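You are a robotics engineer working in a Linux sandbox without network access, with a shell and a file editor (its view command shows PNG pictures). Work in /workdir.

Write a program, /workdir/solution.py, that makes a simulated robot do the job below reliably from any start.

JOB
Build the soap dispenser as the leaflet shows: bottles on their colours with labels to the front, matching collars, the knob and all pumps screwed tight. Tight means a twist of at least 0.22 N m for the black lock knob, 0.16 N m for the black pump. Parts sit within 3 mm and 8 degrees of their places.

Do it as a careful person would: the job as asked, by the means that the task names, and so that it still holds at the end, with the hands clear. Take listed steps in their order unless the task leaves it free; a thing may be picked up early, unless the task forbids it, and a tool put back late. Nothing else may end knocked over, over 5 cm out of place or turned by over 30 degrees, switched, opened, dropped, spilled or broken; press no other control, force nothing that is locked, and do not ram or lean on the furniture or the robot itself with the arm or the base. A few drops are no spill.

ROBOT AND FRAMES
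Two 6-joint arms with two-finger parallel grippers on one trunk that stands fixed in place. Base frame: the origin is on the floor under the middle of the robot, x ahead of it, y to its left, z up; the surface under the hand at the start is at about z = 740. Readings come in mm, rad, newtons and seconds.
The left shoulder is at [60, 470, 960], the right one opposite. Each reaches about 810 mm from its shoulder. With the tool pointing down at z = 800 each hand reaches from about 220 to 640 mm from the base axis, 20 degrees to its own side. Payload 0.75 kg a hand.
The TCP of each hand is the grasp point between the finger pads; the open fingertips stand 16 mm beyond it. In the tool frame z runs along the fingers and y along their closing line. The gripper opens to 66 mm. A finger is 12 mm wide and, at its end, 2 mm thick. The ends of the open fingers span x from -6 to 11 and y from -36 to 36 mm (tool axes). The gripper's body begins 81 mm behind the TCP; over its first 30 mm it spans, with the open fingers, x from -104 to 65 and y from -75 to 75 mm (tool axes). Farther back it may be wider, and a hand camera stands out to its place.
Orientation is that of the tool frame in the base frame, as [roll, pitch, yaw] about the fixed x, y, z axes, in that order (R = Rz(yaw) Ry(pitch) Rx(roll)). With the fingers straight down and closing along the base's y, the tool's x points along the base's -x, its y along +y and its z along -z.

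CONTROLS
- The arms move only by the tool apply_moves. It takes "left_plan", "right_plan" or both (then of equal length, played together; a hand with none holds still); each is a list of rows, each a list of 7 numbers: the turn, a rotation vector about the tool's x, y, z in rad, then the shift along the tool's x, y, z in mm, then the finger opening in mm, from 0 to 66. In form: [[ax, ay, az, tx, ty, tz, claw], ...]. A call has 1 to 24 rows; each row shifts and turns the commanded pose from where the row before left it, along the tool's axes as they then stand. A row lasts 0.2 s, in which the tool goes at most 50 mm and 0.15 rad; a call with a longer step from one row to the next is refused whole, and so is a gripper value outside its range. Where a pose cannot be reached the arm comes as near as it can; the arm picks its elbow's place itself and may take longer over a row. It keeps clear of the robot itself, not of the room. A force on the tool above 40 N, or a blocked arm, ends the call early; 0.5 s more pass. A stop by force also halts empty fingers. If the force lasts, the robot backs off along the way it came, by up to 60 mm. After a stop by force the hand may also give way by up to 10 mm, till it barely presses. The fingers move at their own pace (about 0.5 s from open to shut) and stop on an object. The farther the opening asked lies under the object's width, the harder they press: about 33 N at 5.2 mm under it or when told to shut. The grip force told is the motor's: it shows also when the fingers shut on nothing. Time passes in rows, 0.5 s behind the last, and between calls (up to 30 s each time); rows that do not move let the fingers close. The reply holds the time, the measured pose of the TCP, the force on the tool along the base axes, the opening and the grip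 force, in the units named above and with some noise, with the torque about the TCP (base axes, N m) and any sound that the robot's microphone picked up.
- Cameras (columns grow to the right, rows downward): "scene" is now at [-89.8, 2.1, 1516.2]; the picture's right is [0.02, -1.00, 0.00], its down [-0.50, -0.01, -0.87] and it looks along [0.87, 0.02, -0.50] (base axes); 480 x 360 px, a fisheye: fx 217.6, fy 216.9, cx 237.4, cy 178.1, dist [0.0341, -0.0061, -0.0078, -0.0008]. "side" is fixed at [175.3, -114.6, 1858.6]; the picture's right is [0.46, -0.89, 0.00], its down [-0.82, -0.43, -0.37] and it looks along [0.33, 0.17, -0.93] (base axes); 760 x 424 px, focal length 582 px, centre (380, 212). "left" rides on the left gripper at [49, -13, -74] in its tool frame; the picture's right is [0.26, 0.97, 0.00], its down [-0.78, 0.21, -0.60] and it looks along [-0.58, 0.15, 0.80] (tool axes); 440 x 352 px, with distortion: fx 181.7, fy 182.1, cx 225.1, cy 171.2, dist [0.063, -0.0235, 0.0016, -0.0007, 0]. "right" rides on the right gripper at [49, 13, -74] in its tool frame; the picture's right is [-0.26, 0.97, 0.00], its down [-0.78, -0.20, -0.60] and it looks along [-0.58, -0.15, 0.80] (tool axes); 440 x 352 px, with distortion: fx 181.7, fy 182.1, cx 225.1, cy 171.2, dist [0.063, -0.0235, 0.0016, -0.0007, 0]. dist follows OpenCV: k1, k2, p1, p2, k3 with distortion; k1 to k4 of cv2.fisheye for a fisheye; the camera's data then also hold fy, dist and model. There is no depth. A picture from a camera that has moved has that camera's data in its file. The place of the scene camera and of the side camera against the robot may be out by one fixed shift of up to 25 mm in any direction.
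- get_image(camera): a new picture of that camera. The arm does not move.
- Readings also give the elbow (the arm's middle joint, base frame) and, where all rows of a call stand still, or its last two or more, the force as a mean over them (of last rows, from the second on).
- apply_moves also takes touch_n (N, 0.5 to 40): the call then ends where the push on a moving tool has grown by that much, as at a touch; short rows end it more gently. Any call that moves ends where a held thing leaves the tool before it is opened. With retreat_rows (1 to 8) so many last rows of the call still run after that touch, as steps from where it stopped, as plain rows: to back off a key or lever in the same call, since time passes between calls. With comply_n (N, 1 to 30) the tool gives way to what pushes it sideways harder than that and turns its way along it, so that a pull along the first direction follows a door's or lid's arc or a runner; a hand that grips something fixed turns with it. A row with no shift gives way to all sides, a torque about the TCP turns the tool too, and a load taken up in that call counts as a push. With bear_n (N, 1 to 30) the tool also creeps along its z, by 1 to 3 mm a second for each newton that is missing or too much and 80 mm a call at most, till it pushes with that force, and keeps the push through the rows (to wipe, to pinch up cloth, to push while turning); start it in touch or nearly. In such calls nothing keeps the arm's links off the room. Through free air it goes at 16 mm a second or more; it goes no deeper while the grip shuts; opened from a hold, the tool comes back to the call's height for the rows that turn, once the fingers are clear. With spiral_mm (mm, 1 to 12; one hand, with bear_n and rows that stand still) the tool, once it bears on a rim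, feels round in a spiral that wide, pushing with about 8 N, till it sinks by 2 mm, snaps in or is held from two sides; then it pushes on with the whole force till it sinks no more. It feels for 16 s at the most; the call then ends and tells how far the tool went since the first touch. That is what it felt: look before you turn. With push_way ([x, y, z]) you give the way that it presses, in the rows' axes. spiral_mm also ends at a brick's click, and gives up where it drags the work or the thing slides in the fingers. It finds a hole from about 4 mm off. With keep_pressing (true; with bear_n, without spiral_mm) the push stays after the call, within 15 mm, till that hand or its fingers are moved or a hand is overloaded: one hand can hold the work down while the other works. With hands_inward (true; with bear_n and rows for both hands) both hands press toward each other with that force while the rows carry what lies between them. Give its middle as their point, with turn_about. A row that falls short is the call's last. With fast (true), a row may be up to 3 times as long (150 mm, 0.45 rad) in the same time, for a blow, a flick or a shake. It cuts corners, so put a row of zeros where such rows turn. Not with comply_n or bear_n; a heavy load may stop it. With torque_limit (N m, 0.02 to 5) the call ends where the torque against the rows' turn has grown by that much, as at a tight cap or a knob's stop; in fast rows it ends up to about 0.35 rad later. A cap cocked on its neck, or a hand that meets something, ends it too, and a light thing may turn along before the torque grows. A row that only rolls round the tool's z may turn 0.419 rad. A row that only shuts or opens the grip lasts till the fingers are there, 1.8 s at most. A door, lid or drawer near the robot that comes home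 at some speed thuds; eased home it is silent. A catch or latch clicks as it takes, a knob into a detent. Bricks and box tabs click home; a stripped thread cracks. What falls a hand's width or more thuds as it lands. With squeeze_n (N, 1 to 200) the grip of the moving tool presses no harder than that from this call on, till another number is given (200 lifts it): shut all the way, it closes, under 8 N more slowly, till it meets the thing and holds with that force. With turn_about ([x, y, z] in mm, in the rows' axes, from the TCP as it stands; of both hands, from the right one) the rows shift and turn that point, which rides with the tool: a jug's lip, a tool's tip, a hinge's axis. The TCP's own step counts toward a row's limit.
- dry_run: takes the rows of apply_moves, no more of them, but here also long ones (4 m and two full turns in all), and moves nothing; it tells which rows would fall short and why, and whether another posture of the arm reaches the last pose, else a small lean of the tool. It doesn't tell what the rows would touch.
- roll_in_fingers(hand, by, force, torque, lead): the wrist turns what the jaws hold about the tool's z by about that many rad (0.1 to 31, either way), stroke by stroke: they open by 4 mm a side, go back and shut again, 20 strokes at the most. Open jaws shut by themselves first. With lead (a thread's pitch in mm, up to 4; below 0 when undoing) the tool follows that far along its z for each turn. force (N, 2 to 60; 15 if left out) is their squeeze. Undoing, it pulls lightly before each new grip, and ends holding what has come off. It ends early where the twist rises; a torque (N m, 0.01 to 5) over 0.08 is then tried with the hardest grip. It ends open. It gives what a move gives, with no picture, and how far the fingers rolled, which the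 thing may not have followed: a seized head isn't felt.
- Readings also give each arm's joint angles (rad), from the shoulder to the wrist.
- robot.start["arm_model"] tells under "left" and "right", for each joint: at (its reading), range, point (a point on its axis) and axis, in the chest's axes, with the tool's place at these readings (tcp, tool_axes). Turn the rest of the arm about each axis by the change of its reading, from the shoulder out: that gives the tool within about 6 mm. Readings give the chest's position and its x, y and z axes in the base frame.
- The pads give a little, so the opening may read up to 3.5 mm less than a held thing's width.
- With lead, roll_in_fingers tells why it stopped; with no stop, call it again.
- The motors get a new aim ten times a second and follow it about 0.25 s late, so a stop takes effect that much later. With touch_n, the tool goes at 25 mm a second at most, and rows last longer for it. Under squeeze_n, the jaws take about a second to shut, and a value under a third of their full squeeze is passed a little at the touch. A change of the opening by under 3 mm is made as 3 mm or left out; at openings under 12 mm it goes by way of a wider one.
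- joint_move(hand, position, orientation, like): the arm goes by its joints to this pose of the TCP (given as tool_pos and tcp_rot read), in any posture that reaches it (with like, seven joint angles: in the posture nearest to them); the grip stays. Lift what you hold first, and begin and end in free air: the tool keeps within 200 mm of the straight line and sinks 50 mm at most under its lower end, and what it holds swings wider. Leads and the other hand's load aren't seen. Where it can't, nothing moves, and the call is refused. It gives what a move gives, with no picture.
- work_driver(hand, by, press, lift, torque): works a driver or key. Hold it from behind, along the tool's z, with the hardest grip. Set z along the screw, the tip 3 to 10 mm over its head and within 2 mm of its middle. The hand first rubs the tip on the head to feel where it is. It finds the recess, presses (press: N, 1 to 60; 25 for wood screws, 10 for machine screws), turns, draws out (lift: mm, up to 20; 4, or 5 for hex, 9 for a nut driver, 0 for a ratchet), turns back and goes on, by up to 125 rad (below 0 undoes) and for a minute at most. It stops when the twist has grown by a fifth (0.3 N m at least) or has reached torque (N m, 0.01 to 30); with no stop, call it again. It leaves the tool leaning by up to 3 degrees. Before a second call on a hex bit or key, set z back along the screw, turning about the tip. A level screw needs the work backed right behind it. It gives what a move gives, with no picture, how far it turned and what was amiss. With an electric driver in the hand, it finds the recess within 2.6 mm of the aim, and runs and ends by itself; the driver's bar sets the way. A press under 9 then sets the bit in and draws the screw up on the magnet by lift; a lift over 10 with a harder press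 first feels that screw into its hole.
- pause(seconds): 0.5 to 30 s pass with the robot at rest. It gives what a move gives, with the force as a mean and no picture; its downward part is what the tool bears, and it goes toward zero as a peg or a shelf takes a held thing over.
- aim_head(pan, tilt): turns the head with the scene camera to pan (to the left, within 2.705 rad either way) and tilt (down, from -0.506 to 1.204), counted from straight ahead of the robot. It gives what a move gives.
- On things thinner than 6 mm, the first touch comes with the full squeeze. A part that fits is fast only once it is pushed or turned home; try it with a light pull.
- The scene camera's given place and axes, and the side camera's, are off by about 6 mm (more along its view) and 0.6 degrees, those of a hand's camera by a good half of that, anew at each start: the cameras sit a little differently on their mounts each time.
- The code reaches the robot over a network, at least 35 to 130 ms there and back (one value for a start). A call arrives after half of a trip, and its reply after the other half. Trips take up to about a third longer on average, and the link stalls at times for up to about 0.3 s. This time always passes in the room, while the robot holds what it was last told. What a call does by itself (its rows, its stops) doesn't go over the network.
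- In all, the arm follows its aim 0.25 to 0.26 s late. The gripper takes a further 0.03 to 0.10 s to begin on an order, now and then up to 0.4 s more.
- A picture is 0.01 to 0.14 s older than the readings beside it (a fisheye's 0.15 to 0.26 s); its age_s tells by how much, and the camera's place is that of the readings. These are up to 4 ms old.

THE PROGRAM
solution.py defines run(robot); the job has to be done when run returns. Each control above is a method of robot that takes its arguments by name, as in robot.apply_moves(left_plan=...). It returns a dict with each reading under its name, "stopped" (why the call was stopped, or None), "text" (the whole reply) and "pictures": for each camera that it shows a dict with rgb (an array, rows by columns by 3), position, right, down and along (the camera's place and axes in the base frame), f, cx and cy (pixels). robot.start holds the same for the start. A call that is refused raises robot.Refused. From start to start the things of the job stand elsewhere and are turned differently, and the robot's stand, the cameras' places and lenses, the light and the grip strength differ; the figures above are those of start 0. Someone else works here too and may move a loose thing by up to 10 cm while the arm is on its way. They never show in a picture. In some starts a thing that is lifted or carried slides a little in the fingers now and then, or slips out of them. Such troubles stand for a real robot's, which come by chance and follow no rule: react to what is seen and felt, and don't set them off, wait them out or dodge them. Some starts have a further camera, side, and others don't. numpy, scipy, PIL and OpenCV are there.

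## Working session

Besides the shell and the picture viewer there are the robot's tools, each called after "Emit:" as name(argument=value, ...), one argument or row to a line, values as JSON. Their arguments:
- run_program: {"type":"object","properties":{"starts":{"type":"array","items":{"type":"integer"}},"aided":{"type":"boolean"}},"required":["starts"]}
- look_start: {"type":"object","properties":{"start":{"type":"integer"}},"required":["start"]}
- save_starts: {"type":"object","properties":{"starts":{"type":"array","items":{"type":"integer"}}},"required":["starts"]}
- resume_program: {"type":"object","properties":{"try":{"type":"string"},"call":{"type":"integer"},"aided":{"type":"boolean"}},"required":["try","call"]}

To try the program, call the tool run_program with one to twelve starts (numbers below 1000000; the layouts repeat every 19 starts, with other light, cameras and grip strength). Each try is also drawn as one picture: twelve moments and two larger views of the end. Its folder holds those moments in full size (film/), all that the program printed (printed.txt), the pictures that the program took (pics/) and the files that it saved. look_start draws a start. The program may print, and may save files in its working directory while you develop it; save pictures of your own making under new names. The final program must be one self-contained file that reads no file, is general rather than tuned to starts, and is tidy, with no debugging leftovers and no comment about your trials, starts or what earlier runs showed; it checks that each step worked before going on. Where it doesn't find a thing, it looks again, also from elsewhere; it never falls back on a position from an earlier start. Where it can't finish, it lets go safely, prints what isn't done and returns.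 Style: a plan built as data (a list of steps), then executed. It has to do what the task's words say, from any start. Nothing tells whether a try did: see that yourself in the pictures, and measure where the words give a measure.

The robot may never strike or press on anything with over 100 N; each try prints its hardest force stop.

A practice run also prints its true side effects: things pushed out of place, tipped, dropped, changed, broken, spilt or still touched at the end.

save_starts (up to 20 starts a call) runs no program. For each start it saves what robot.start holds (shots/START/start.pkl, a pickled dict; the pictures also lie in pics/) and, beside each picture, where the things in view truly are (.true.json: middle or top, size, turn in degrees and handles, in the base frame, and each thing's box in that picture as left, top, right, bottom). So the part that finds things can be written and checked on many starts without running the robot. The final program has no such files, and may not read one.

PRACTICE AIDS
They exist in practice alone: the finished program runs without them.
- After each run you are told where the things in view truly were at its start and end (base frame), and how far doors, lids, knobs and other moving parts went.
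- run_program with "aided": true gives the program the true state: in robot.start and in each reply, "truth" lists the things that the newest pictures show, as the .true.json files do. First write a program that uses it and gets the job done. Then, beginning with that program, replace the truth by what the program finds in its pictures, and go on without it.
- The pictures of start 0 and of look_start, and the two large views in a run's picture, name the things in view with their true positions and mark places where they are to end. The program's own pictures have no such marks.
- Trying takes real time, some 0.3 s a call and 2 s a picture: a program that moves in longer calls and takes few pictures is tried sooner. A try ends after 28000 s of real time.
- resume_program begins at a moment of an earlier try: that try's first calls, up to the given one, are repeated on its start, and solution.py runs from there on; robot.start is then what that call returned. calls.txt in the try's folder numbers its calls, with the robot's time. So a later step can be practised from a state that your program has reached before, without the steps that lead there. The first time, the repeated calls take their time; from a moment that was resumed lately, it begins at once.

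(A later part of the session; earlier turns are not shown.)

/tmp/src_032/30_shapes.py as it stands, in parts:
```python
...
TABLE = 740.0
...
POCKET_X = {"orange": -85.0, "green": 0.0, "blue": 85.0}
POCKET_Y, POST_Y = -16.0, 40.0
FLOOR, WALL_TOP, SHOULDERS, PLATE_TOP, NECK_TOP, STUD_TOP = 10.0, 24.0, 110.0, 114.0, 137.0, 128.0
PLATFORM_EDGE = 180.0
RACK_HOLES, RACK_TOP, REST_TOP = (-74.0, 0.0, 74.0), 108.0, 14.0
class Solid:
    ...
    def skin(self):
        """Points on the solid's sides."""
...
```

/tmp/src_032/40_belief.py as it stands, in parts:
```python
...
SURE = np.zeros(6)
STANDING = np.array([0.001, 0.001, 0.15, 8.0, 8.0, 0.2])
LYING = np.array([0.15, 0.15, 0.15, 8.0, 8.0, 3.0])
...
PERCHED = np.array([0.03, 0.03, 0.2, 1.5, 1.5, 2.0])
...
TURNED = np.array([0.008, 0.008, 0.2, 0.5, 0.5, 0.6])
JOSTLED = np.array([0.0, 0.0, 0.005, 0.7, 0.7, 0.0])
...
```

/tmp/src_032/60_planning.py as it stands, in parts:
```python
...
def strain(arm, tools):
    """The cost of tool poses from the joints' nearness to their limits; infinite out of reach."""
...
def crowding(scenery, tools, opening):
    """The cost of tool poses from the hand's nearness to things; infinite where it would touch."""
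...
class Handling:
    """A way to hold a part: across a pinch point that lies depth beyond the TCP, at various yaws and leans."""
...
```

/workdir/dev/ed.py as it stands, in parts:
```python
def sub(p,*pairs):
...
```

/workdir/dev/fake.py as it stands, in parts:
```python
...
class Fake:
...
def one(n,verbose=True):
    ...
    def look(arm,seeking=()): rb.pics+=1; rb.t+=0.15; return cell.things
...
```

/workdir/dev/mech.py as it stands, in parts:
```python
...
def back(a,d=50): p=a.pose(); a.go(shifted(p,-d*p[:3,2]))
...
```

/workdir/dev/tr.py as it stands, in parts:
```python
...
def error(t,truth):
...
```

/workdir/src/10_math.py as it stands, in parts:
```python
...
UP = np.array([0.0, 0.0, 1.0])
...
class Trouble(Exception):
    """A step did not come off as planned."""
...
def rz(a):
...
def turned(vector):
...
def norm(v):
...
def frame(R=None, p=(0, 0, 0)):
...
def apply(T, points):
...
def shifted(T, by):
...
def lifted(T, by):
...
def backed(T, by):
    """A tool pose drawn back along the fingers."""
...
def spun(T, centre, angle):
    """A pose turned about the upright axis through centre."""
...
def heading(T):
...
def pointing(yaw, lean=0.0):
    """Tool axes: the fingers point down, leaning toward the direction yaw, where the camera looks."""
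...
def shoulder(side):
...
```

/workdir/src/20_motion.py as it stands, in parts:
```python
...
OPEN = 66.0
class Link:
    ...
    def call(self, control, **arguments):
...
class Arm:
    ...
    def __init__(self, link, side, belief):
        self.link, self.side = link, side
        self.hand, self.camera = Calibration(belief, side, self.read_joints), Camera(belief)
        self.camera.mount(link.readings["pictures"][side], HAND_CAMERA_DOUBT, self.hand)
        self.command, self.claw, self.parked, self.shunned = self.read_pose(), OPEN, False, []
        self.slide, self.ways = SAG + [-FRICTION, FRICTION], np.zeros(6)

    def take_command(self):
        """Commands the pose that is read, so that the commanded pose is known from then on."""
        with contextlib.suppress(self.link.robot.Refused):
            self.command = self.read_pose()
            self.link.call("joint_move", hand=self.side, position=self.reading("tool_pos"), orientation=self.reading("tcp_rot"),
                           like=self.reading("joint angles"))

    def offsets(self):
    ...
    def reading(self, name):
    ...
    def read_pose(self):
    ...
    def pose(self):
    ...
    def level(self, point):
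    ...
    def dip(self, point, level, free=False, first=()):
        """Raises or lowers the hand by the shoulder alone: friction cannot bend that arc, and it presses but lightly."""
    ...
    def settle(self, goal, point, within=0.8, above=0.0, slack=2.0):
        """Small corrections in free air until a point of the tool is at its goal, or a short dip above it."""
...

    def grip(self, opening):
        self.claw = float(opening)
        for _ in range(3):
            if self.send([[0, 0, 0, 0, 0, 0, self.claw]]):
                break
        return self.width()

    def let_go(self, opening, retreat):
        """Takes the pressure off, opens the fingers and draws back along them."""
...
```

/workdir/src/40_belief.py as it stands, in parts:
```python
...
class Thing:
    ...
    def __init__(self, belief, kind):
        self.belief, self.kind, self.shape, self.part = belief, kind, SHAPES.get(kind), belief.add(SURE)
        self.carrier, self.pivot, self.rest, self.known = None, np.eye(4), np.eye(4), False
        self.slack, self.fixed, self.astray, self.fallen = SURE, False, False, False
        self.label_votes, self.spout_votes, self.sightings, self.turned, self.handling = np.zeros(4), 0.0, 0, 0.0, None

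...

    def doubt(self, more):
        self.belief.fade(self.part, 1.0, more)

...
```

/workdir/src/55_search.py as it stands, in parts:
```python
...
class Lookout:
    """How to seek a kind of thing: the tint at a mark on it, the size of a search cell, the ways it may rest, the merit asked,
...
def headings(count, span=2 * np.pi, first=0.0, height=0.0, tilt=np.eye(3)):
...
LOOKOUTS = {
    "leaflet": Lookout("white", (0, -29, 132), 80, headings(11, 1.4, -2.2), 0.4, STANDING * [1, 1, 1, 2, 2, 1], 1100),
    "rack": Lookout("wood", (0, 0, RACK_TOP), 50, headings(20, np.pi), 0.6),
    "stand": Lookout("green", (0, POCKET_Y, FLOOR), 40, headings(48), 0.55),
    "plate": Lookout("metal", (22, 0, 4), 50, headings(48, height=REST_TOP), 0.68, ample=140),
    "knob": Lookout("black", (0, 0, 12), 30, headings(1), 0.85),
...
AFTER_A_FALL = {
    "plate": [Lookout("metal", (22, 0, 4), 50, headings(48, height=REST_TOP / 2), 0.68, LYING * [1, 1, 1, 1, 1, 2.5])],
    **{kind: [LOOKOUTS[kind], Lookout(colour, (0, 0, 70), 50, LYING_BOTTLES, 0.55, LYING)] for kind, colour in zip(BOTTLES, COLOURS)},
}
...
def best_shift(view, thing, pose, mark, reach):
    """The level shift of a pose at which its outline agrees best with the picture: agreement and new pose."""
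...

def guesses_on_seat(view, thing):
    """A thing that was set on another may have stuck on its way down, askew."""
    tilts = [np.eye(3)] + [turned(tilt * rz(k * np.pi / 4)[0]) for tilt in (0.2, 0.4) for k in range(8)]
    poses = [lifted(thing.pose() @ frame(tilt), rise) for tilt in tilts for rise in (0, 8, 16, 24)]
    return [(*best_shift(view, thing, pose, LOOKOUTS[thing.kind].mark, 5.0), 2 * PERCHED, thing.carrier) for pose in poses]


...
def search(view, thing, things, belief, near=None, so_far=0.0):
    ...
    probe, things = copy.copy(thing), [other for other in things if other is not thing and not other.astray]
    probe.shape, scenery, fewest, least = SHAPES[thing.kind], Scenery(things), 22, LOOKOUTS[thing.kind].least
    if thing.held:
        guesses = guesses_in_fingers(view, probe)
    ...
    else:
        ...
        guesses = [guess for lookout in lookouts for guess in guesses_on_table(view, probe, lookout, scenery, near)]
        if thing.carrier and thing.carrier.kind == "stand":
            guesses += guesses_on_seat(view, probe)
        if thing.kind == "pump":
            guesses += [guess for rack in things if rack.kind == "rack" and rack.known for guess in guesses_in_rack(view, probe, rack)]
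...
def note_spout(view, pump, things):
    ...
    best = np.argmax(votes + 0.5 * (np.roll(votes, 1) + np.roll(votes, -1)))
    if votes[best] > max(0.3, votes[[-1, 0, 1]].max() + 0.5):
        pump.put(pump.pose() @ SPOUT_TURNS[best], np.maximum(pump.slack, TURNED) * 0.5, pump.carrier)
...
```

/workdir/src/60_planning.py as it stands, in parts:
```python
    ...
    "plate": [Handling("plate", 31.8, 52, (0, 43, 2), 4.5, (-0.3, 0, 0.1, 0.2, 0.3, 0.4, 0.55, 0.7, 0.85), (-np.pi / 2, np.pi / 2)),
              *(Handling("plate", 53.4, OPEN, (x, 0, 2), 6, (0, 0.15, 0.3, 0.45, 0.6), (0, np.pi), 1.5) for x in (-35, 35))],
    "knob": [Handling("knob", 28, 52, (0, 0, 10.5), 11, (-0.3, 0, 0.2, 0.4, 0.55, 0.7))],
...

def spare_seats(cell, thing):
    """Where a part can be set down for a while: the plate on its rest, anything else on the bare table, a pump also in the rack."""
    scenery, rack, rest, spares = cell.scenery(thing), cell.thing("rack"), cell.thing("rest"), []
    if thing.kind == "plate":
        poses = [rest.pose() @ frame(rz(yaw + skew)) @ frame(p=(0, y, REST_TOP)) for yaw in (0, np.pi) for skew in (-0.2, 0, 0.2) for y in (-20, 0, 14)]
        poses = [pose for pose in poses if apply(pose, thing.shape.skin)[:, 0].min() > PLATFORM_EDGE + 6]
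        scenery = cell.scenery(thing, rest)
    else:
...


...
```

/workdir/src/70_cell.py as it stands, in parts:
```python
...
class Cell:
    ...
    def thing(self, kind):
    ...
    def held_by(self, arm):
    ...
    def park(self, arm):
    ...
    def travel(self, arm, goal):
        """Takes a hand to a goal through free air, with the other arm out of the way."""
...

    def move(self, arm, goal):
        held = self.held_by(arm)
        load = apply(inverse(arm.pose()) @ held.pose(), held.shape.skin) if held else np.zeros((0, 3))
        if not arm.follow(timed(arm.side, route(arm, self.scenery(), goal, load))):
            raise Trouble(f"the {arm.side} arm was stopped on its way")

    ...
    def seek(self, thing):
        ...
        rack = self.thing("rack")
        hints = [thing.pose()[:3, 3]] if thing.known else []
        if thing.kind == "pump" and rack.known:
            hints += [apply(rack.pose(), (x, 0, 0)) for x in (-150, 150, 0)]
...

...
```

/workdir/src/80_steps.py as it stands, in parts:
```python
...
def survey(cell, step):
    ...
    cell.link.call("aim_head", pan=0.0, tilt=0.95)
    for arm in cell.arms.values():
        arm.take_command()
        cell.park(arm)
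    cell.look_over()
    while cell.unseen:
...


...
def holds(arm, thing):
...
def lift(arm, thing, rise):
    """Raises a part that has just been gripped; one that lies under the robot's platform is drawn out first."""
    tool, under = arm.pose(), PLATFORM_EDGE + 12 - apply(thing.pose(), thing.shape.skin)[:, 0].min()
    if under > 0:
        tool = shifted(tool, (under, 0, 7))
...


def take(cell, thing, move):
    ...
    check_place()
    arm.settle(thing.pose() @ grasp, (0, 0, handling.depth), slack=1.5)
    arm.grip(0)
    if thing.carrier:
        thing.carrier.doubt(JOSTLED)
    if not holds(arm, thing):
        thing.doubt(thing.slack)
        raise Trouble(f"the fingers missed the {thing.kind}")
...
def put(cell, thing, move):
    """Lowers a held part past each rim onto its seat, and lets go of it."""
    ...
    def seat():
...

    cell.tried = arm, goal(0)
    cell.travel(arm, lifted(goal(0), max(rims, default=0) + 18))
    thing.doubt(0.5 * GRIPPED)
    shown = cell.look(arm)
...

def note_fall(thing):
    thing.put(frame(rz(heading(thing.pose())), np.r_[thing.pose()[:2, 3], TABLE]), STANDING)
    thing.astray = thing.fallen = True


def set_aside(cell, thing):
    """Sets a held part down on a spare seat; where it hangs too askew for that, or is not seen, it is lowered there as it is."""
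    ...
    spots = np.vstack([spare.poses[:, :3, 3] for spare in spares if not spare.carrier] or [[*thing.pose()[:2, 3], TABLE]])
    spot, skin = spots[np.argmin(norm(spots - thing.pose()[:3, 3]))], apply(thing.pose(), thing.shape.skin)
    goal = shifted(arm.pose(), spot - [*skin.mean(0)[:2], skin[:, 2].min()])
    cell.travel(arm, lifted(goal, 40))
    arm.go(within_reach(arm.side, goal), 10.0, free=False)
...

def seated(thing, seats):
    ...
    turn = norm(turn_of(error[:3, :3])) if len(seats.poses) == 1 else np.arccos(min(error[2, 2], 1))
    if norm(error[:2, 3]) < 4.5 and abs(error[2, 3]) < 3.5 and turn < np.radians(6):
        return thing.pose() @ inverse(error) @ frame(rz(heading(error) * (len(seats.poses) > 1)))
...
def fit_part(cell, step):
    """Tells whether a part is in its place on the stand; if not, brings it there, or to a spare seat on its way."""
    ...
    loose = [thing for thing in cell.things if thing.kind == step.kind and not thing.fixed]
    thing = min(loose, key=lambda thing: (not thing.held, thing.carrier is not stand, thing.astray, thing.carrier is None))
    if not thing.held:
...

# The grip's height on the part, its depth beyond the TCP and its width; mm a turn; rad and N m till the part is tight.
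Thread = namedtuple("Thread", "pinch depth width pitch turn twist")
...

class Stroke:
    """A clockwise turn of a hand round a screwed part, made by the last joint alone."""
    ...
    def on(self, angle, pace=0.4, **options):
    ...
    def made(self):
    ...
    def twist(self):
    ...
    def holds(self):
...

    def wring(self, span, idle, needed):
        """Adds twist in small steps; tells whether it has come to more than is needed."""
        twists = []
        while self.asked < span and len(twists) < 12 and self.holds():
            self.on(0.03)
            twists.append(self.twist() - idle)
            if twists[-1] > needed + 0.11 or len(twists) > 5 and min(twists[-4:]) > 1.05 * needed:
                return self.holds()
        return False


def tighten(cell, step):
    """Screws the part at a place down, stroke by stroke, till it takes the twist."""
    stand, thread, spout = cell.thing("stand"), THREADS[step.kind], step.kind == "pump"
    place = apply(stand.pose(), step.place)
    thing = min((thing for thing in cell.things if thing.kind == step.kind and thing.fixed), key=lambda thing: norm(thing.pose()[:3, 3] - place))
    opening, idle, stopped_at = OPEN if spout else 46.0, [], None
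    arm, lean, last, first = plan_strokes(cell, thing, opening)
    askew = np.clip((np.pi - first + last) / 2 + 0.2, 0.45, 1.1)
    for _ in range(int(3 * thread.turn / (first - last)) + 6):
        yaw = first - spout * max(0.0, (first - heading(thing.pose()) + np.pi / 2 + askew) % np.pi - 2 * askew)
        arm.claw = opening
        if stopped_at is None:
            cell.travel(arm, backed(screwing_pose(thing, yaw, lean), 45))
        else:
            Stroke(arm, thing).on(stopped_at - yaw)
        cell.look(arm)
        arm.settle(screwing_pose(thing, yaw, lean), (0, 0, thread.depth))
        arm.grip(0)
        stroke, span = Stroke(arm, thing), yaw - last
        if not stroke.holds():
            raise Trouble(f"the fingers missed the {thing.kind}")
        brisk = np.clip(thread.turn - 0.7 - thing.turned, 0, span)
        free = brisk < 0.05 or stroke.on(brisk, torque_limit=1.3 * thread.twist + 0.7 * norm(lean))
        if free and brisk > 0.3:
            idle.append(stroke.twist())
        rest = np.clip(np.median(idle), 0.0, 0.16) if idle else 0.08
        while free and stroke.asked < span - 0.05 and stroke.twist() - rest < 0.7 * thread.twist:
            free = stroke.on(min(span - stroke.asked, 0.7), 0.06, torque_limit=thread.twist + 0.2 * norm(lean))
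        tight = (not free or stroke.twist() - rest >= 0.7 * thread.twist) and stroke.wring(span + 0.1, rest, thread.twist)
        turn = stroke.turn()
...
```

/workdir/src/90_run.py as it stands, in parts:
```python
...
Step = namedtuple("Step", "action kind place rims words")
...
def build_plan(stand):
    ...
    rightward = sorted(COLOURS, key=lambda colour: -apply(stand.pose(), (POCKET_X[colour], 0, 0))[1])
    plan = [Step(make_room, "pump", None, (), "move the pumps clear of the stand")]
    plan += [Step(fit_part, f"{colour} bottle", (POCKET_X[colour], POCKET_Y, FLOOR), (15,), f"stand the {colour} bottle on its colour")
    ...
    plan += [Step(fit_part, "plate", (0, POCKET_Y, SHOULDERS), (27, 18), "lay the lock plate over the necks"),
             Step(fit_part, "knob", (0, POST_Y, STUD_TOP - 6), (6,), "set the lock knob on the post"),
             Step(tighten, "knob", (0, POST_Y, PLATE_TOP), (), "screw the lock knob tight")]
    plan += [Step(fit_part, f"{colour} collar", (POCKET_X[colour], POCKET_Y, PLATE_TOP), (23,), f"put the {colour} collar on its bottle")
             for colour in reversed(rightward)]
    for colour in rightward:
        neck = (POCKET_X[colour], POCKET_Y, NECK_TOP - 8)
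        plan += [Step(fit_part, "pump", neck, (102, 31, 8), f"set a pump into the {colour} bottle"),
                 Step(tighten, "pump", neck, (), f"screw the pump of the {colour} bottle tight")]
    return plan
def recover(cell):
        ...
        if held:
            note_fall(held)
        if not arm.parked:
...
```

```bash
cd /workdir; for r in runs/03[24]_start{103,110,96,95,113,112,90,93,94}; do [ -f $r/trace.txt ] || continue; for st in 5 10 12 14; do echo "${r#runs/} $st" $(sed -n "/STEP $st /,/STEP $((st+1)) /p" $r/trace.txt | grep -m1 " strokes" | cut -d' ' -f7) g$(sed -n "/STEP $st /,/STEP $((st+1)) /p" $r/trace.txt | grep " 0 -> 2" | tail -1 | awk '{print $NF}') $(sed -n "/STEP $st /,/STEP $((st+1)) /p" $r/trace.txt | grep " on \[" | tail -9 | grep -B1 " 0.03 made" | sed 's/.*\(True\|False\) \([-0-9.]*\) made \([-0-9.]*\) twist \([-0-9.]*\) lead \([-0-9]*\) w \([0-9.]*\).*/\3:\4:\6/'); done; done | awk 'NF>4'
```

```text
034_start103 5 0.00 g21.2 5.07:0.12:25.3 5.09:0.23:25.3 -- 0.38:-0.21:26.4 0.38:0.14:26.2 0.38:0.36:26.2 0.41:0.34:26.4 0.44:0.36:26.4 0.46:0.41:26.4
034_start103 10 0.00 g20.9 1.52:0.19:21.7 1.54:0.21:21.7 1.57:0.32:21.7
034_start103 12 0.00 g20.6 3.86:0.24:22.0 3.89:0.26:22.0 -- 0.04:-0.22:21.1 0.04:0.08:21.1 0.06:0.25:21.1 0.09:0.22:21.1 0.12:0.18:21.3 0.14:0.35:21.3
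034_start110 5 0.00 g25.2 4.68:-0.22:26.2 4.68:0.07:26.2 4.67:0.33:26.2 4.69:0.37:26.2
034_start110 10 0.28 g25.0 2.35:0.42:20.2 2.38:0.43:20.0
034_start110 12 0.07 g24.9 1.51:0.23:21.2 1.53:0.27:21.2 1.55:0.27:21.2 1.58:0.32:21.2
034_start110 14 0.00 g25.2 3.46:0.20:21.0 3.48:0.21:21.0 3.51:0.25:21.0 3.53:0.31:21.0
034_start96 5 0.00 g33.3 4.36:-0.14:26.4 4.35:0.31:26.4 4.36:0.46:26.4
034_start96 10 0.14 g32.7 3.81:-0.28:22.0 3.81:0.17:22.0 3.82:0.31:22.0
034_start96 12 0.00 g32.5 2.00:0.20:21.1 2.02:0.24:21.1 2.04:0.29:21.1 2.07:0.39:21.1
034_start96 14 0.00 g33.2 1.79:-0.12:20.8 1.79:0.12:20.8 1.83:0.15:20.8 1.86:0.24:20.8 1.88:0.20:20.8 1.91:0.27:20.8 1.94:0.26:20.8 1.96:0.33:20.8
034_start95 5 0.14 g33.2 3.09:-0.28:26.4 3.09:0.01:26.4 3.09:0.28:26.4 3.12:0.28:26.4 3.14:0.34:26.4 3.17:0.38:26.4
034_start95 10 0.14 g33.3 2.22:0.21:21.2 2.25:0.21:21.2 2.28:0.24:21.2 2.30:0.26:21.2 2.32:0.28:21.2 2.36:0.32:21.2
034_start95 12 0.36 g32.8 0.31:-0.00:21.6 0.31:0.36:21.6
034_start95 14 0.21 g32.8 3.36:-0.18:21.9 3.35:0.23:21.9 3.35:0.23:21.9 3.38:0.36:21.9
034_start113 5 0.21 g26.8 1.65:-0.02:22.3 -- 0.16:-0.04:26.8 0.16:0.06:26.8 0.17:0.23:26.8 0.19:0.33:26.9 0.22:0.33:27.0 0.24:0.34:27.0 0.27:0.37:27.1
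034_start113 10 0.28 g26.9 0.55:-0.04:21.7 0.55:0.29:21.7 0.57:0.35:21.7
034_start113 12 0.28 g27.1 2.15:-0.09:20.0 2.15:0.27:20.0 2.16:0.39:20.2
034_start113 14 0.00 g26.7 1.38:0.18:21.2 1.40:0.23:21.2 1.43:0.28:21.2 1.46:0.31:21.2 1.49:0.29:21.2 1.52:0.28:21.2 1.55:0.29:21.2
034_start112 5 0.55 g33.5 0.19:0.23:26.4 0.20:0.33:26.4 0.22:0.33:26.4 0.26:0.36:26.4 0.28:0.36:26.7 0.30:0.41:26.7
034_start112 10 0.21 g33.0 3.33:-0.18:19.1 3.33:0.25:19.1 3.34:0.31:19.1 3.36:0.39:19.1
034_start112 12 0.45 g33.5 0.91:-0.32:21.2 0.89:-0.13:20.9 0.89:0.33:20.9 0.90:0.49:20.9
032_start90 5 0.45 g32.7 0.36:0.20:26.2 0.39:0.15:26.2 0.42:0.20:26.5 0.43:0.26:26.5 0.46:0.28:26.5 0.49:0.30:26.7 0.52:0.32:26.7 0.54:0.36:26.7 0.57:0.41:27.0
032_start90 10 0.21 g32.9 2.00:0.26:21.9 2.03:0.26:21.9 2.06:0.29:21.9 2.10:0.22:21.9 2.13:0.17:21.9 2.15:0.26:21.9 2.18:0.30:21.9 2.22:0.25:21.9 2.24:0.25:21.6
032_start90 12 0.21 g32.4 2.67:0.28:22.4 2.70:0.30:22.4 2.73:0.32:22.1
032_start90 14 0.00 g32.8 3.39:0.21:21.6 3.41:0.25:21.6 3.43:0.33:21.6
032_start93 5 0.55 g32.8 0.38:0.18:27.0 0.41:0.23:27.3 0.44:0.32:27.3 0.47:0.27:27.5 -- 0.07:-0.10:26.7 0.07:-0.04:26.7 0.07:0.25:26.7 0.09:0.40:26.7
032_start93 10 0.21 g32.7 1.60:-0.15:21.8 1.60:0.02:21.8 1.60:0.26:21.8 1.63:0.25:21.8 1.66:0.31:21.8 1.68:0.34:21.8
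032_start93 12 0.45 g33.2 0.33:-0.13:22.0 0.33:0.18:22.0 0.35:0.22:22.0 0.38:0.22:22.0 0.41:0.26:22.0 0.43:0.24:22.0 0.47:0.24:21.8
032_start93 14 0.07 g32.4 0.19:-0.19:21.8 0.19:0.18:21.8 0.21:0.27:21.8 0.24:0.32:21.8
032_start94 5 0.28 g23.1 1.67:-0.14:27.4 1.67:0.01:27.2 1.69:0.16:27.4 1.72:0.19:27.6 1.73:0.22:27.9 1.75:0.35:27.9 1.78:0.45:28.1
032_start94 10 0.36 g22.7 0.05:-0.28:22.4 0.04:0.06:22.4 0.05:0.23:22.4 0.06:0.34:22.4
032_start94 12 0.36 g22.9 0.96:0.13:19.5 1.00:0.13:19.5 1.02:0.16:19.6 1.04:0.21:19.6 1.07:0.20:19.7 1.09:0.25:19.7 1.11:0.26:19.7 1.14:0.25:19.9 1.20:0.25:20.2
```

```bash
cd /workdir; cp -r src /tmp/src_034; cd dev; python3 - <<'E'
from ed import sub
sub('20_motion.py',
('''        self.command, self.claw, self.parked, self.shunned = self.read_pose(), OPEN, False, []
''','''        self.command, self.in_command, self.claw, self.parked, self.shunned = self.read_pose(), False, OPEN, False, []
'''),
('''        """Commands the pose that is read, so that the commanded pose is known from then on."""
        with contextlib.suppress(self.link.robot.Refused):
            self.command = self.read_pose()
            self.link.call("joint_move", hand=self.side, position=self.reading("tool_pos"), orientation=self.reading("tcp_rot"),
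                           like=self.reading("joint angles"))
''','''        """At the start and after a stop the commanded pose is known but roughly; this makes the believed one the true one."""
        if not self.in_command:
            angles = Rotation.from_matrix(self.command[:3, :3]).as_euler("xyz")
            with contextlib.suppress(self.link.robot.Refused):
                self.link.call("joint_move", hand=self.side, position=self.command[:3, 3].tolist(), orientation=angles.tolist(),
                               like=self.reading("joint angles"))
                self.in_command = True
'''),
('''            self.command = self.read_pose()
            return False
''','''            self.command, self.in_command = self.read_pose(), False
            return False
'''),
('''    def grip(self, opening):
''','''    def reach(self, goal, depth, slack=2.0):
        """Settles the open fingers at a grasp whose pinch lies depth beyond the TCP; tells whether they got there."""
        pinch = (0, 0, depth)
        return self.settle(goal, pinch, slack=slack) or norm(apply(goal, pinch) - apply(self.pose(), pinch)) < 6

    def grip(self, opening):
'''))
sub('70_cell.py',
('''    def move(self, arm, goal):
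        held = self.held_by(arm)
''','''    def move(self, arm, goal):
        arm.take_command()
        held = self.held_by(arm)
'''),
('''        hints = [thing.pose()[:3, 3]] if thing.known else []
''','''        hints = [thing.pose()[:3, 3]] if thing.known or thing.fallen else []
'''))
sub('40_belief.py',
('''        self.slack, self.fixed, self.astray, self.fallen = SURE, False, False, False
''','''        self.slack, self.fixed, self.astray, self.fallen, self.bound_for = SURE, False, False, False, None
'''),
('''    def doubt(self, more):
''','''    def lose(self):
        """Notes that the thing has fallen from where it was."""
        self.put(self.pose(), SURE)
        self.known, self.fixed, self.fallen = False, False, True

    def doubt(self, more):
'''))
sub('55_search.py',
('''    "plate": [Lookout("metal", (22, 0, 4), 50, headings(48, height=REST_TOP / 2), 0.68, LYING * [1, 1, 1, 1, 1, 2.5])],
''','''    "plate": [LOOKOUTS["plate"], Lookout("metal", (22, 0, 4), 50, headings(48, height=REST_TOP / 2), 0.68, LYING * [1, 1, 1, 1, 1, 2.5])],
'''),
('''def guesses_on_seat(view, thing):
    """A thing that was set on another may have stuck on its way down, askew."""
    tilts = [np.eye(3)] + [turned(tilt * rz(k * np.pi / 4)[0]) for tilt in (0.2, 0.4) for k in range(8)]
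    poses = [lifted(thing.pose() @ frame(tilt), rise) for tilt in tilts for rise in (0, 8, 16, 24)]
    return [(*best_shift(view, thing, pose, LOOKOUTS[thing.kind].mark, 5.0), 2 * PERCHED, thing.carrier) for pose in poses]
''','''def guesses_on_seat(view, thing, carrier, seat):
    """A thing that was brought to a seat may lie there, or have stuck on its way down, askew."""
    tilts = [np.eye(3)] + [turned(tilt * rz(k * np.pi / 4)[0]) for tilt in (0.2, 0.4) for k in range(8)]
    poses = [lifted(carrier.pose() @ seat @ frame(tilt), rise) for tilt in tilts for rise in (0, 8, 16, 24)]
    return [(*best_shift(view, thing, pose, LOOKOUTS[thing.kind].mark, 5.0), 2 * PERCHED, carrier) for pose in poses]
'''),
('''        if thing.carrier and thing.carrier.kind == "stand":
            guesses += guesses_on_seat(view, probe)
''','''        if thing.bound_for:
            guesses += guesses_on_seat(view, probe, *thing.bound_for)
'''),
('''votes[[-1, 0, 1]].max() + 0.5):''','''votes[[-1, 0, 1]].max() + 0.35):'''))
sub('60_planning.py',
('''              *(Handling("plate", 53.4''','''              Handling("plate", 31.8, 52, (0, 40, 2), 10, (-0.12, -0.07, 0.05), (-np.pi / 2, np.pi / 2), 1.5),
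              *(Handling("plate", 53.4'''),
('''def spare_seats(cell, thing):
''','''def overhung(thing, pose):
    """How far a part at a pose has to come forward to be clear of the robot's platform above it."""
    return max(0.0, PLATFORM_EDGE + 12 - apply(pose, thing.shape.skin)[:, 0].min())


def spare_seats(cell, thing):
'''),
('''for skew in (-0.2, 0, 0.2) for y in (-20, 0, 14)]
        poses = [pose for pose in poses if apply(pose, thing.shape.skin)[:, 0].min() > PLATFORM_EDGE + 6]
''','''for skew in (-0.2, 0, 0.2) for y in (-20, 0, 19)]
        poses = [pose for pose in poses if overhung(thing, pose) < 13]
'''))
sub('80_steps.py',
('''    for arm in cell.arms.values():
        arm.take_command()
        cell.park(arm)
''','''    for arm in cell.arms.values():
        cell.park(arm)
'''),
('''arm.pose(), PLATFORM_EDGE + 12 - apply(thing.pose(), thing.shape.skin)[:, 0].min()
    if under > 0:''','''arm.pose(), overhung(thing, thing.pose())
    if under:'''),
('''    arm.settle(thing.pose() @ grasp, (0, 0, handling.depth), slack=1.5)
    arm.grip(0)
    if thing.carrier:
        thing.carrier.doubt(JOSTLED)
    if not holds(arm, thing):
''','''    if arm.reach(thing.pose() @ grasp, handling.depth, 1.5):
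        arm.grip(0)
    if thing.carrier:
        thing.carrier.doubt(JOSTLED)
    if arm.claw or not holds(arm, thing):
'''),
('''    cell.tried = arm, goal(0)
    cell.travel(arm, lifted(goal(0), max(rims, default=0) + 18))
''','''    cell.tried, thing.bound_for, thing.turned = (arm, goal(0)), carrier and (carrier, move.seat), 0.0
    cell.travel(arm, shifted(goal(0), (overhung(thing, seat()), 0, max(rims, default=0) + 18)))
'''),
('''def note_fall(thing):
    thing.put(frame(rz(heading(thing.pose())), np.r_[thing.pose()[:2, 3], TABLE]), STANDING)
    thing.astray = thing.fallen = True


''',''),
('''    spot, skin = spots[np.argmin(norm(spots - thing.pose()[:3, 3]))], apply(thing.pose(), thing.shape.skin)
    goal = shifted(arm.pose(), spot - [*skin.mean(0)[:2], skin[:, 2].min()])
''','''    spot = spots[np.argmin(norm(spots - thing.pose()[:3, 3]))]
    goal = shifted(arm.pose(), spot - [*thing.pose()[:2, 3], apply(thing.pose(), thing.shape.skin)[:, 2].min()])
'''),
('''    note_fall(thing)
    arm.let_go''','''    thing.lose()
    arm.let_go'''),
('''abs(error[2, 3]) < 3.5 and turn''','''-10 < error[2, 3] < 3.5 and turn'''),
('''(not thing.held, thing.carrier is not stand, thing.astray, thing.carrier is None))''','''(not thing.held, thing.found, thing.carrier is not stand, thing.carrier is None))'''))
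sub('90_run.py',('note_fall(held)','held.lose()'),
('''             Step(fit_part, "knob", (0, POST_Y, STUD_TOP - 6), (6,), "set the lock knob on the post"),
             Step(tighten, "knob", (0, POST_Y, PLATE_TOP), (), "screw the lock knob tight")]
''','''             Step(fit_part, "knob", *on_post, "set the lock knob on the post"),
             Step(tighten, "knob", *on_post, "screw the lock knob tight")]
'''),
('''    plan = [Step(make_room''','''    on_post = (0, POST_Y, STUD_TOP - 6), (6,)
    plan = [Step(make_room'''),
('''        neck = (POCKET_X[colour], POCKET_Y, NECK_TOP - 8)
        plan += [Step(fit_part, "pump", neck, (102, 31, 8), f"set a pump into the {colour} bottle"),
                 Step(tighten, "pump", neck, (), f"screw''','''        in_neck = (POCKET_X[colour], POCKET_Y, NECK_TOP - 8), (102, 31, 8)
        plan += [Step(fit_part, "pump", *in_neck, f"set a pump into the {colour} bottle"),
                 Step(tighten, "pump", *in_neck, f"screw'''))
s=open('/workdir/src/80_steps.py').read()
a=s.index("# The grip's height on the part"); b=s.index('class Stroke:'); c=s.index('    def wring(')
head='''# The grip's height on the part, its depth beyond the TCP, its width and the opening for it; mm a turn; the rad till the thread
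# has surely caught and till the part is tight, and the N m then; how far from level the closing line may get in a stroke.
Thread = namedtuple("Thread", "pinch depth width opening pitch catch turn twist slant")
THREADS = {"knob": Thread(10.5, 11.0, 28.0, 46.0, 1.25, 1.5, 39.0, 0.22, 0.26),
           "pump": Thread(38.0, 7.0, 23.0, OPEN, 3.0, 0.0, 12.7, 0.16, 0.29)}
STROKE_LEANS = (0.0, 0.07, 0.14, 0.21, 0.28, 0.36, 0.45, 0.55, 0.65)
CATCHING_SLANT = 0.08  # more would tip a part off a thread that has not caught yet
SPOUT_CLEAR = 0.8  # shutting fingers push a spout aside till it is within this angle of the middle between them


def screwing_pose(thing, yaw, lean):
    R, thread = turned(lean) @ pointing(yaw), THREADS[thing.kind]
    return frame(R, thing.pose()[:3, 3] + (thread.pinch + 4 * norm(lean)) * UP - thread.depth * R[:, 2])


def plan_strokes(cell, thing, slant):
    """The arm and the lean (a turn off the upright) that allow the best strokes, and the yaws at which these end and begin."""
    scenery, thread, options = cell.scenery(thing), THREADS[thing.kind], []
    for arm in cell.arms.values():
        bearing = np.arctan2(*(thing.pose()[:3, 3] - shoulder(arm.side))[[1, 0]])
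        yaws = bearing + np.arange(-60, 61) * 0.05
        for lean in np.outer(STROKE_LEANS, -rz(bearing)[:, 1]):
            tools = np.array([screwing_pose(thing, yaw, lean) for yaw in yaws])
            usable = (np.maximum(strain(arm, tools), crowding(scenery, tools, thread.opening + 4)) < 1.9) & (np.abs(tools[:, 2, 1]) < slant)
            for a, b in np.flatnonzero(np.diff(np.r_[0, usable, 0])).reshape(-1, 2):
                options.append(((yaws[b - 1] - yaws[a]) * (1 - norm(lean)) * (1 - 0.1 * arm.parked), arm, lean, yaws[a], yaws[b - 1]))
    best = max(options, key=lambda option: option[0], default=[0])
    if best[0] > 0.1:
        return best[1:]
    if slant < thread.slant:
        return plan_strokes(cell, thing, 2 * slant)
    raise Trouble(f"no hand can turn the {thing.kind}")


def stroke_start(thing, last, first):
    """The earliest yaw at which the fingers can shut beside a pump's spout, and how far they turn the pump on in doing so."""
    if thing.kind != "pump":
        return first, 0.0
    ahead = np.clip((np.pi - first + last) / 2 + 0.2, 0.45, SPOUT_CLEAR)
    behind = np.clip(np.pi - first + last + 0.2 - ahead, 0.45, 1.15)
    lead = (first - heading(thing.pose()) + np.pi / 2 + behind) % np.pi - behind
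    return first - max(0.0, lead - ahead), max(0.0, -lead - SPOUT_CLEAR)


'''
tail='''    def wring(self, span, idle, needed):
        """Adds twist in small steps, unless the part rolls out of the fingers; tells whether it has come to more than is needed."""
        twists, width = [], self.arm.width()
        while self.asked < span and len(twists) < 12 and self.holds() and self.arm.width() > width - 1.3:
            self.on(0.03)
            twists.append(self.twist() - idle)
            if twists[-1] > needed + 0.11 or len(twists) > 5 and min(twists[-4:]) > 1.05 * needed:
                return self.holds()
        return False


def grip_head(cell, arm, thing, lean, last, first):
    """Looks at a screwed part and grips it for a stroke; gives the stroke's yaw, and how far the grip has turned the part."""
    seen, thread = thing in cell.look(arm), THREADS[thing.kind]
    yaw, pushed = stroke_start(thing, last, first)
    if not arm.reach(screwing_pose(thing, yaw, lean), thread.depth):
        raise Trouble(f"the fingers did not get round the {thing.kind}")
    if arm.grip(0) < 3 and not seen:
        thing.lose()
        raise Trouble(f"the {thing.kind} has come off")
    if not Stroke(arm, thing).holds():
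        raise Trouble(f"the fingers missed the {thing.kind}")
    if thing.turned < thread.catch:
        arm.dip((0, 0, thread.depth), arm.level((0, 0, thread.depth)) - 2)
    return yaw, pushed


def screw(cell, thing, slant, enough):
    """Makes strokes till a part has turned far enough or takes the twist; tells whether it takes it."""
    stand, thread = cell.thing("stand"), THREADS[thing.kind]
    arm, lean, last, first = plan_strokes(cell, thing, slant)
    idle, stopped_at = [], None
    for _ in range(int(3 * thread.turn / (first - last)) + 6):
        arm.claw, yaw = thread.opening, stroke_start(thing, last, first)[0]
        if stopped_at is None:
            cell.travel(arm, backed(screwing_pose(thing, yaw, lean), 45))
        else:
            Stroke(arm, thing).on(stopped_at - yaw)
        yaw, pushed = grip_head(cell, arm, thing, lean, last, first)
        stroke, span = Stroke(arm, thing), yaw - last
        brisk = np.clip(thread.turn - 0.7 - thing.turned - pushed, 0, span)
        free = brisk < 0.05 or stroke.on(brisk, min(0.4, span / 3), torque_limit=1.3 * thread.twist + 0.7 * norm(lean))
        if free and brisk > 0.3:
            idle.append(stroke.twist())
        rest = np.clip(np.median(idle), 0.0, 0.16) if idle else 0.08
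        while free and stroke.asked < span - 0.05 and stroke.twist() - rest < 0.7 * thread.twist:
            free = stroke.on(min(span - stroke.asked, 0.7), 0.06, torque_limit=thread.twist + 0.2 * norm(lean))
        stiff = not free or stroke.twist() - rest >= 0.7 * thread.twist
        tight = stiff and stroke.wring(span + 0.1, rest, thread.twist)
        turn = stroke.turn() + pushed
        thing.turned, thing.spout_votes = thing.turned + turn, 0.0
        thing.put(spun(lifted(thing.pose(), -turn * thread.pitch / (2 * np.pi)), thing.pose()[:3, 3], -turn), TURNED, stand)
        stand.doubt(JOSTLED)
        stopped_at = None if stiff or thing.turned > enough else yaw - stroke.made()
        arm.let_go(thread.opening, 50 if stopped_at is None else 38 * (thing.kind == "pump"))
        if tight or thing.turned > enough:
            cell.look(arm)
            return tight
    raise Trouble(f"the {thing.kind} does not turn on")


def tighten(cell, step):
    """Screws the part at a place down and tells that it is tight; one that has come off is first brought back."""
    thread, place = THREADS[step.kind], apply(cell.thing("stand").pose(), step.place)
    things = [thing for thing in cell.things if thing.kind == step.kind and thing.fixed and norm(thing.pose()[:3, 3] - place) < 30]
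    if not things:
        fit_part(cell, step)
        return False
    if things[0].turned < thread.catch:
        screw(cell, things[0], CATCHING_SLANT, thread.catch)
    if not screw(cell, things[0], thread.slant, thread.turn + 10):
        raise Trouble(f"the {step.kind} does not get tight")
    if things[0].turned < 0.8 * thread.turn:
        raise Trouble(f"the {step.kind} jams before it is down")
    return True
'''
open('/workdir/src/80_steps.py','w').write(s[:a]+head+s[b:c]+tail)
E
grep -n "note_fall\|SLANT\|\.fallen" ../src/*.py; cat mk.sh allfake.sh; cat fake.py | head -70
```

```text
../src/40_belief.py:76:        self.slack, self.fixed, self.astray, self.fallen, self.bound_for = SURE, False, False, False, None
../src/40_belief.py:101:        self.known, self.fixed, self.fallen = False, False, True
../src/55_search.py:133:        lookouts = thing.fallen and AFTER_A_FALL.get(thing.kind) or [LOOKOUTS[thing.kind]]
../src/70_cell.py:149:        hints = [thing.pose()[:3, 3]] if thing.known or thing.fallen else []
../src/80_steps.py:251:CATCHING_SLANT = 0.08  # more would tip a part off a thread that has not caught yet
../src/80_steps.py:384:        screw(cell, things[0], CATCHING_SLANT, thread.catch)
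# usage: mk.sh [stop_at] [resume snapshot]
cd /workdir; { cat src/*.py dev/snap.py; echo "STOP_AT=${1:-99}; RESUME='${2:-}'; ONLY=[${3:-}]"; cat dev/harness.py; } > solution.py; python3 -c "exec(open('solution.py').read())" && echo built
cd /workdir/dev; timeout 400 python3 fake.py "${1:-list(range(19))}[::2]" > /tmp/a.txt 2>&1 & timeout 400 python3 fake.py "${1:-list(range(19))}[1::2]" > /tmp/b.txt 2>&1; wait; cat /tmp/a.txt /tmp/b.txt | grep -a -v "is built" | uniq -c | sed 's/Not done.*//; s/^ *1 //' | cut -c1-420
# kinematic check of planning and step logic on the true layouts, without physics or pictures
import os; os.environ['OMP_NUM_THREADS']=os.environ['OPENBLAS_NUM_THREADS']='1'
from lib import *; load(globals(),'99')
from layouts import layout
NAMES={'dispenser stand':'stand','orange shampoo bottle':'orange bottle','green conditioner bottle':'green bottle','blue shower gel bottle':'blue bottle','lock plate':'plate','black lock knob':'knob','black pump':'pump','oak plate rest':'rest','oak pump rack':'rack'}
def true_pose(t):
    k=NAMES.get(t['name'],t['name']); R=rz(np.radians(t['yaw'])); c=np.array(t['centre'],float)
    off={'plate':[0,21.5,2],'pump':[0,-9,-25]}.get(k,[0,0,t['size'][2]/2])
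    return k,frame(R,c-R@off)
class Fake:
    class Refused(Exception): pass
    def __init__(s,n):
        s.start=pickle.load(open(f'/workdir/shots/{n}/start.pkl','rb')); s.r=dict(s.start); s.t=0; s.calls=0; s.pics=0; s.cell=None; s.plan=0; s.room=9
    def aim_head(s,**k): return s.r
    def joint_move(s,**k): return s.r
    def apply_moves(s,left_plan=None,right_plan=None,**o):
        side='left' if left_plan else 'right'; rows=left_plan or right_plan; r=s.r=dict(s.r); a=s.cell.arms[side]; T=a.command.copy()
        assert len(rows)<=24; told=False
        for row in rows:
            roll=norm(np.array(row[3:6]))<1e-9 and norm(np.array(row[:2]))<1e-9
            assert norm(np.array(row[3:6]))<=50 and norm(np.array(row[:3]))<=(0.419 if roll else 0.15),row
            T=T@nudge(np.array(row[:6])); q=joints_for(side,T); room=np.minimum(q-JOINT_LOW,JOINT_HIGH-q)
            if room.min()<-0.02 and not told:
                told=True; import traceback; print('    LIMIT',side,q,[f.name for f in traceback.extract_stack()[4:-3]])
        s.t+=0.2*len(rows)+0.6; s.calls+=1
        r[side+'_tool_pos']=T[:3,3]; r[side+'_tcp_rot']=Rotation.from_matrix(T[:3,:3]).as_euler('xyz'); r['text']=''; r['stopped']=None
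        r[side+'_grip_width']=rows[-1][6] or s.width; r[side+'_wrist_force']=[0,0,0]
        r[side+'_moment']=[0,0,0]
        return r
def world(n):
    out=[]
    for name,ts in layout(n).items():
        for t in ts:
            k,T=true_pose(t)
            if k in SHAPES: out.append((k,T,t))
    return out
WORLD=pickle.load(open('/workdir/dev/worlds.pkl','rb')) if os.path.exists('/workdir/dev/worlds.pkl') else {}
def one(n,verbose=True):
    rb=Fake(n); cell=Cell(rb); rb.cell=cell; cell.belief.state[:]=0
    for a in cell.arms.values(): a.slide*=0
    Arm.learn_friction=lambda s,b:None
    for k,T,inrack in sorted(WORLD[n],key=lambda e:e[0]!='rack'):
        t=next(t for t in cell.things if t.kind==k and not t.known); t.put(T,STANDING,cell.thing('rack') if inrack else None)
        t.sightings=2
        if k in LABELLED: t.shape=LABELLED[k]
    def look(arm,seeking=()): rb.pics+=1; rb.t+=0.15; return cell.things
    cell.look=look; cell.look_over=lambda:None
    g=globals(); log=[]
    def pm(cell,thing,seats,*a):
        t=time.time(); m=PM(cell,thing,seats,*a)
        if m.cost==np.inf or len(a)==2 and a[1]: log.append(f"({m.cost:.1f})"); return m
        rb.width=m.handling.width
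        if not isinstance(thing.carrier,Calibration):
            lean=np.arccos(-m.grasp[2,2])*np.sign(-m.grasp[2,0])
            log.append(f"{thing.kind[:2]}{thing.kind.split()[-1][:2] if ' ' in thing.kind else ''}:{m.arm.side[0].upper()}{m.cost:.1f}/{lean:.1f}{'h'+str(CARRYING[thing.kind].index(m.handling)) if m.handling is not CARRYING[thing.kind][0] else ''}{('*R' if m.seats.carrier else '*') if m.seats is not seats else ''}")
        rb.plan=max(getattr(rb,'plan',0),time.time()-t)
        return m
    def ps(cell,thing,opening):
        o=PS(cell,thing,opening); log.append(f"[{o[0].side[0].upper()} lean {norm(o[1]):.2f} span {o[3]-o[2]:.1f}]"); rb.width=THREADS[thing.kind].width
        Stroke.twist=lambda s:max(0,thing.turned+s.made()-THREADS[thing.kind].turn)*2
        return o
    g['plan_move'],g['plan_strokes'],g['Cell']=pm,ps,lambda robot:cell
    try: run(rb)
    finally: g['plan_move'],g['plan_strokes'],g['Cell']=PM,PS,CELL
    print(n,' '.join(log),f'| t {rb.t:.0f} calls {rb.calls} pics {rb.pics} plan {rb.plan:.1f}s',flush=True)
PM,PS,CELL=plan_move,plan_strokes,Cell
if __name__=='__main__':
    for n in eval(sys.argv[1]): one(n)
```

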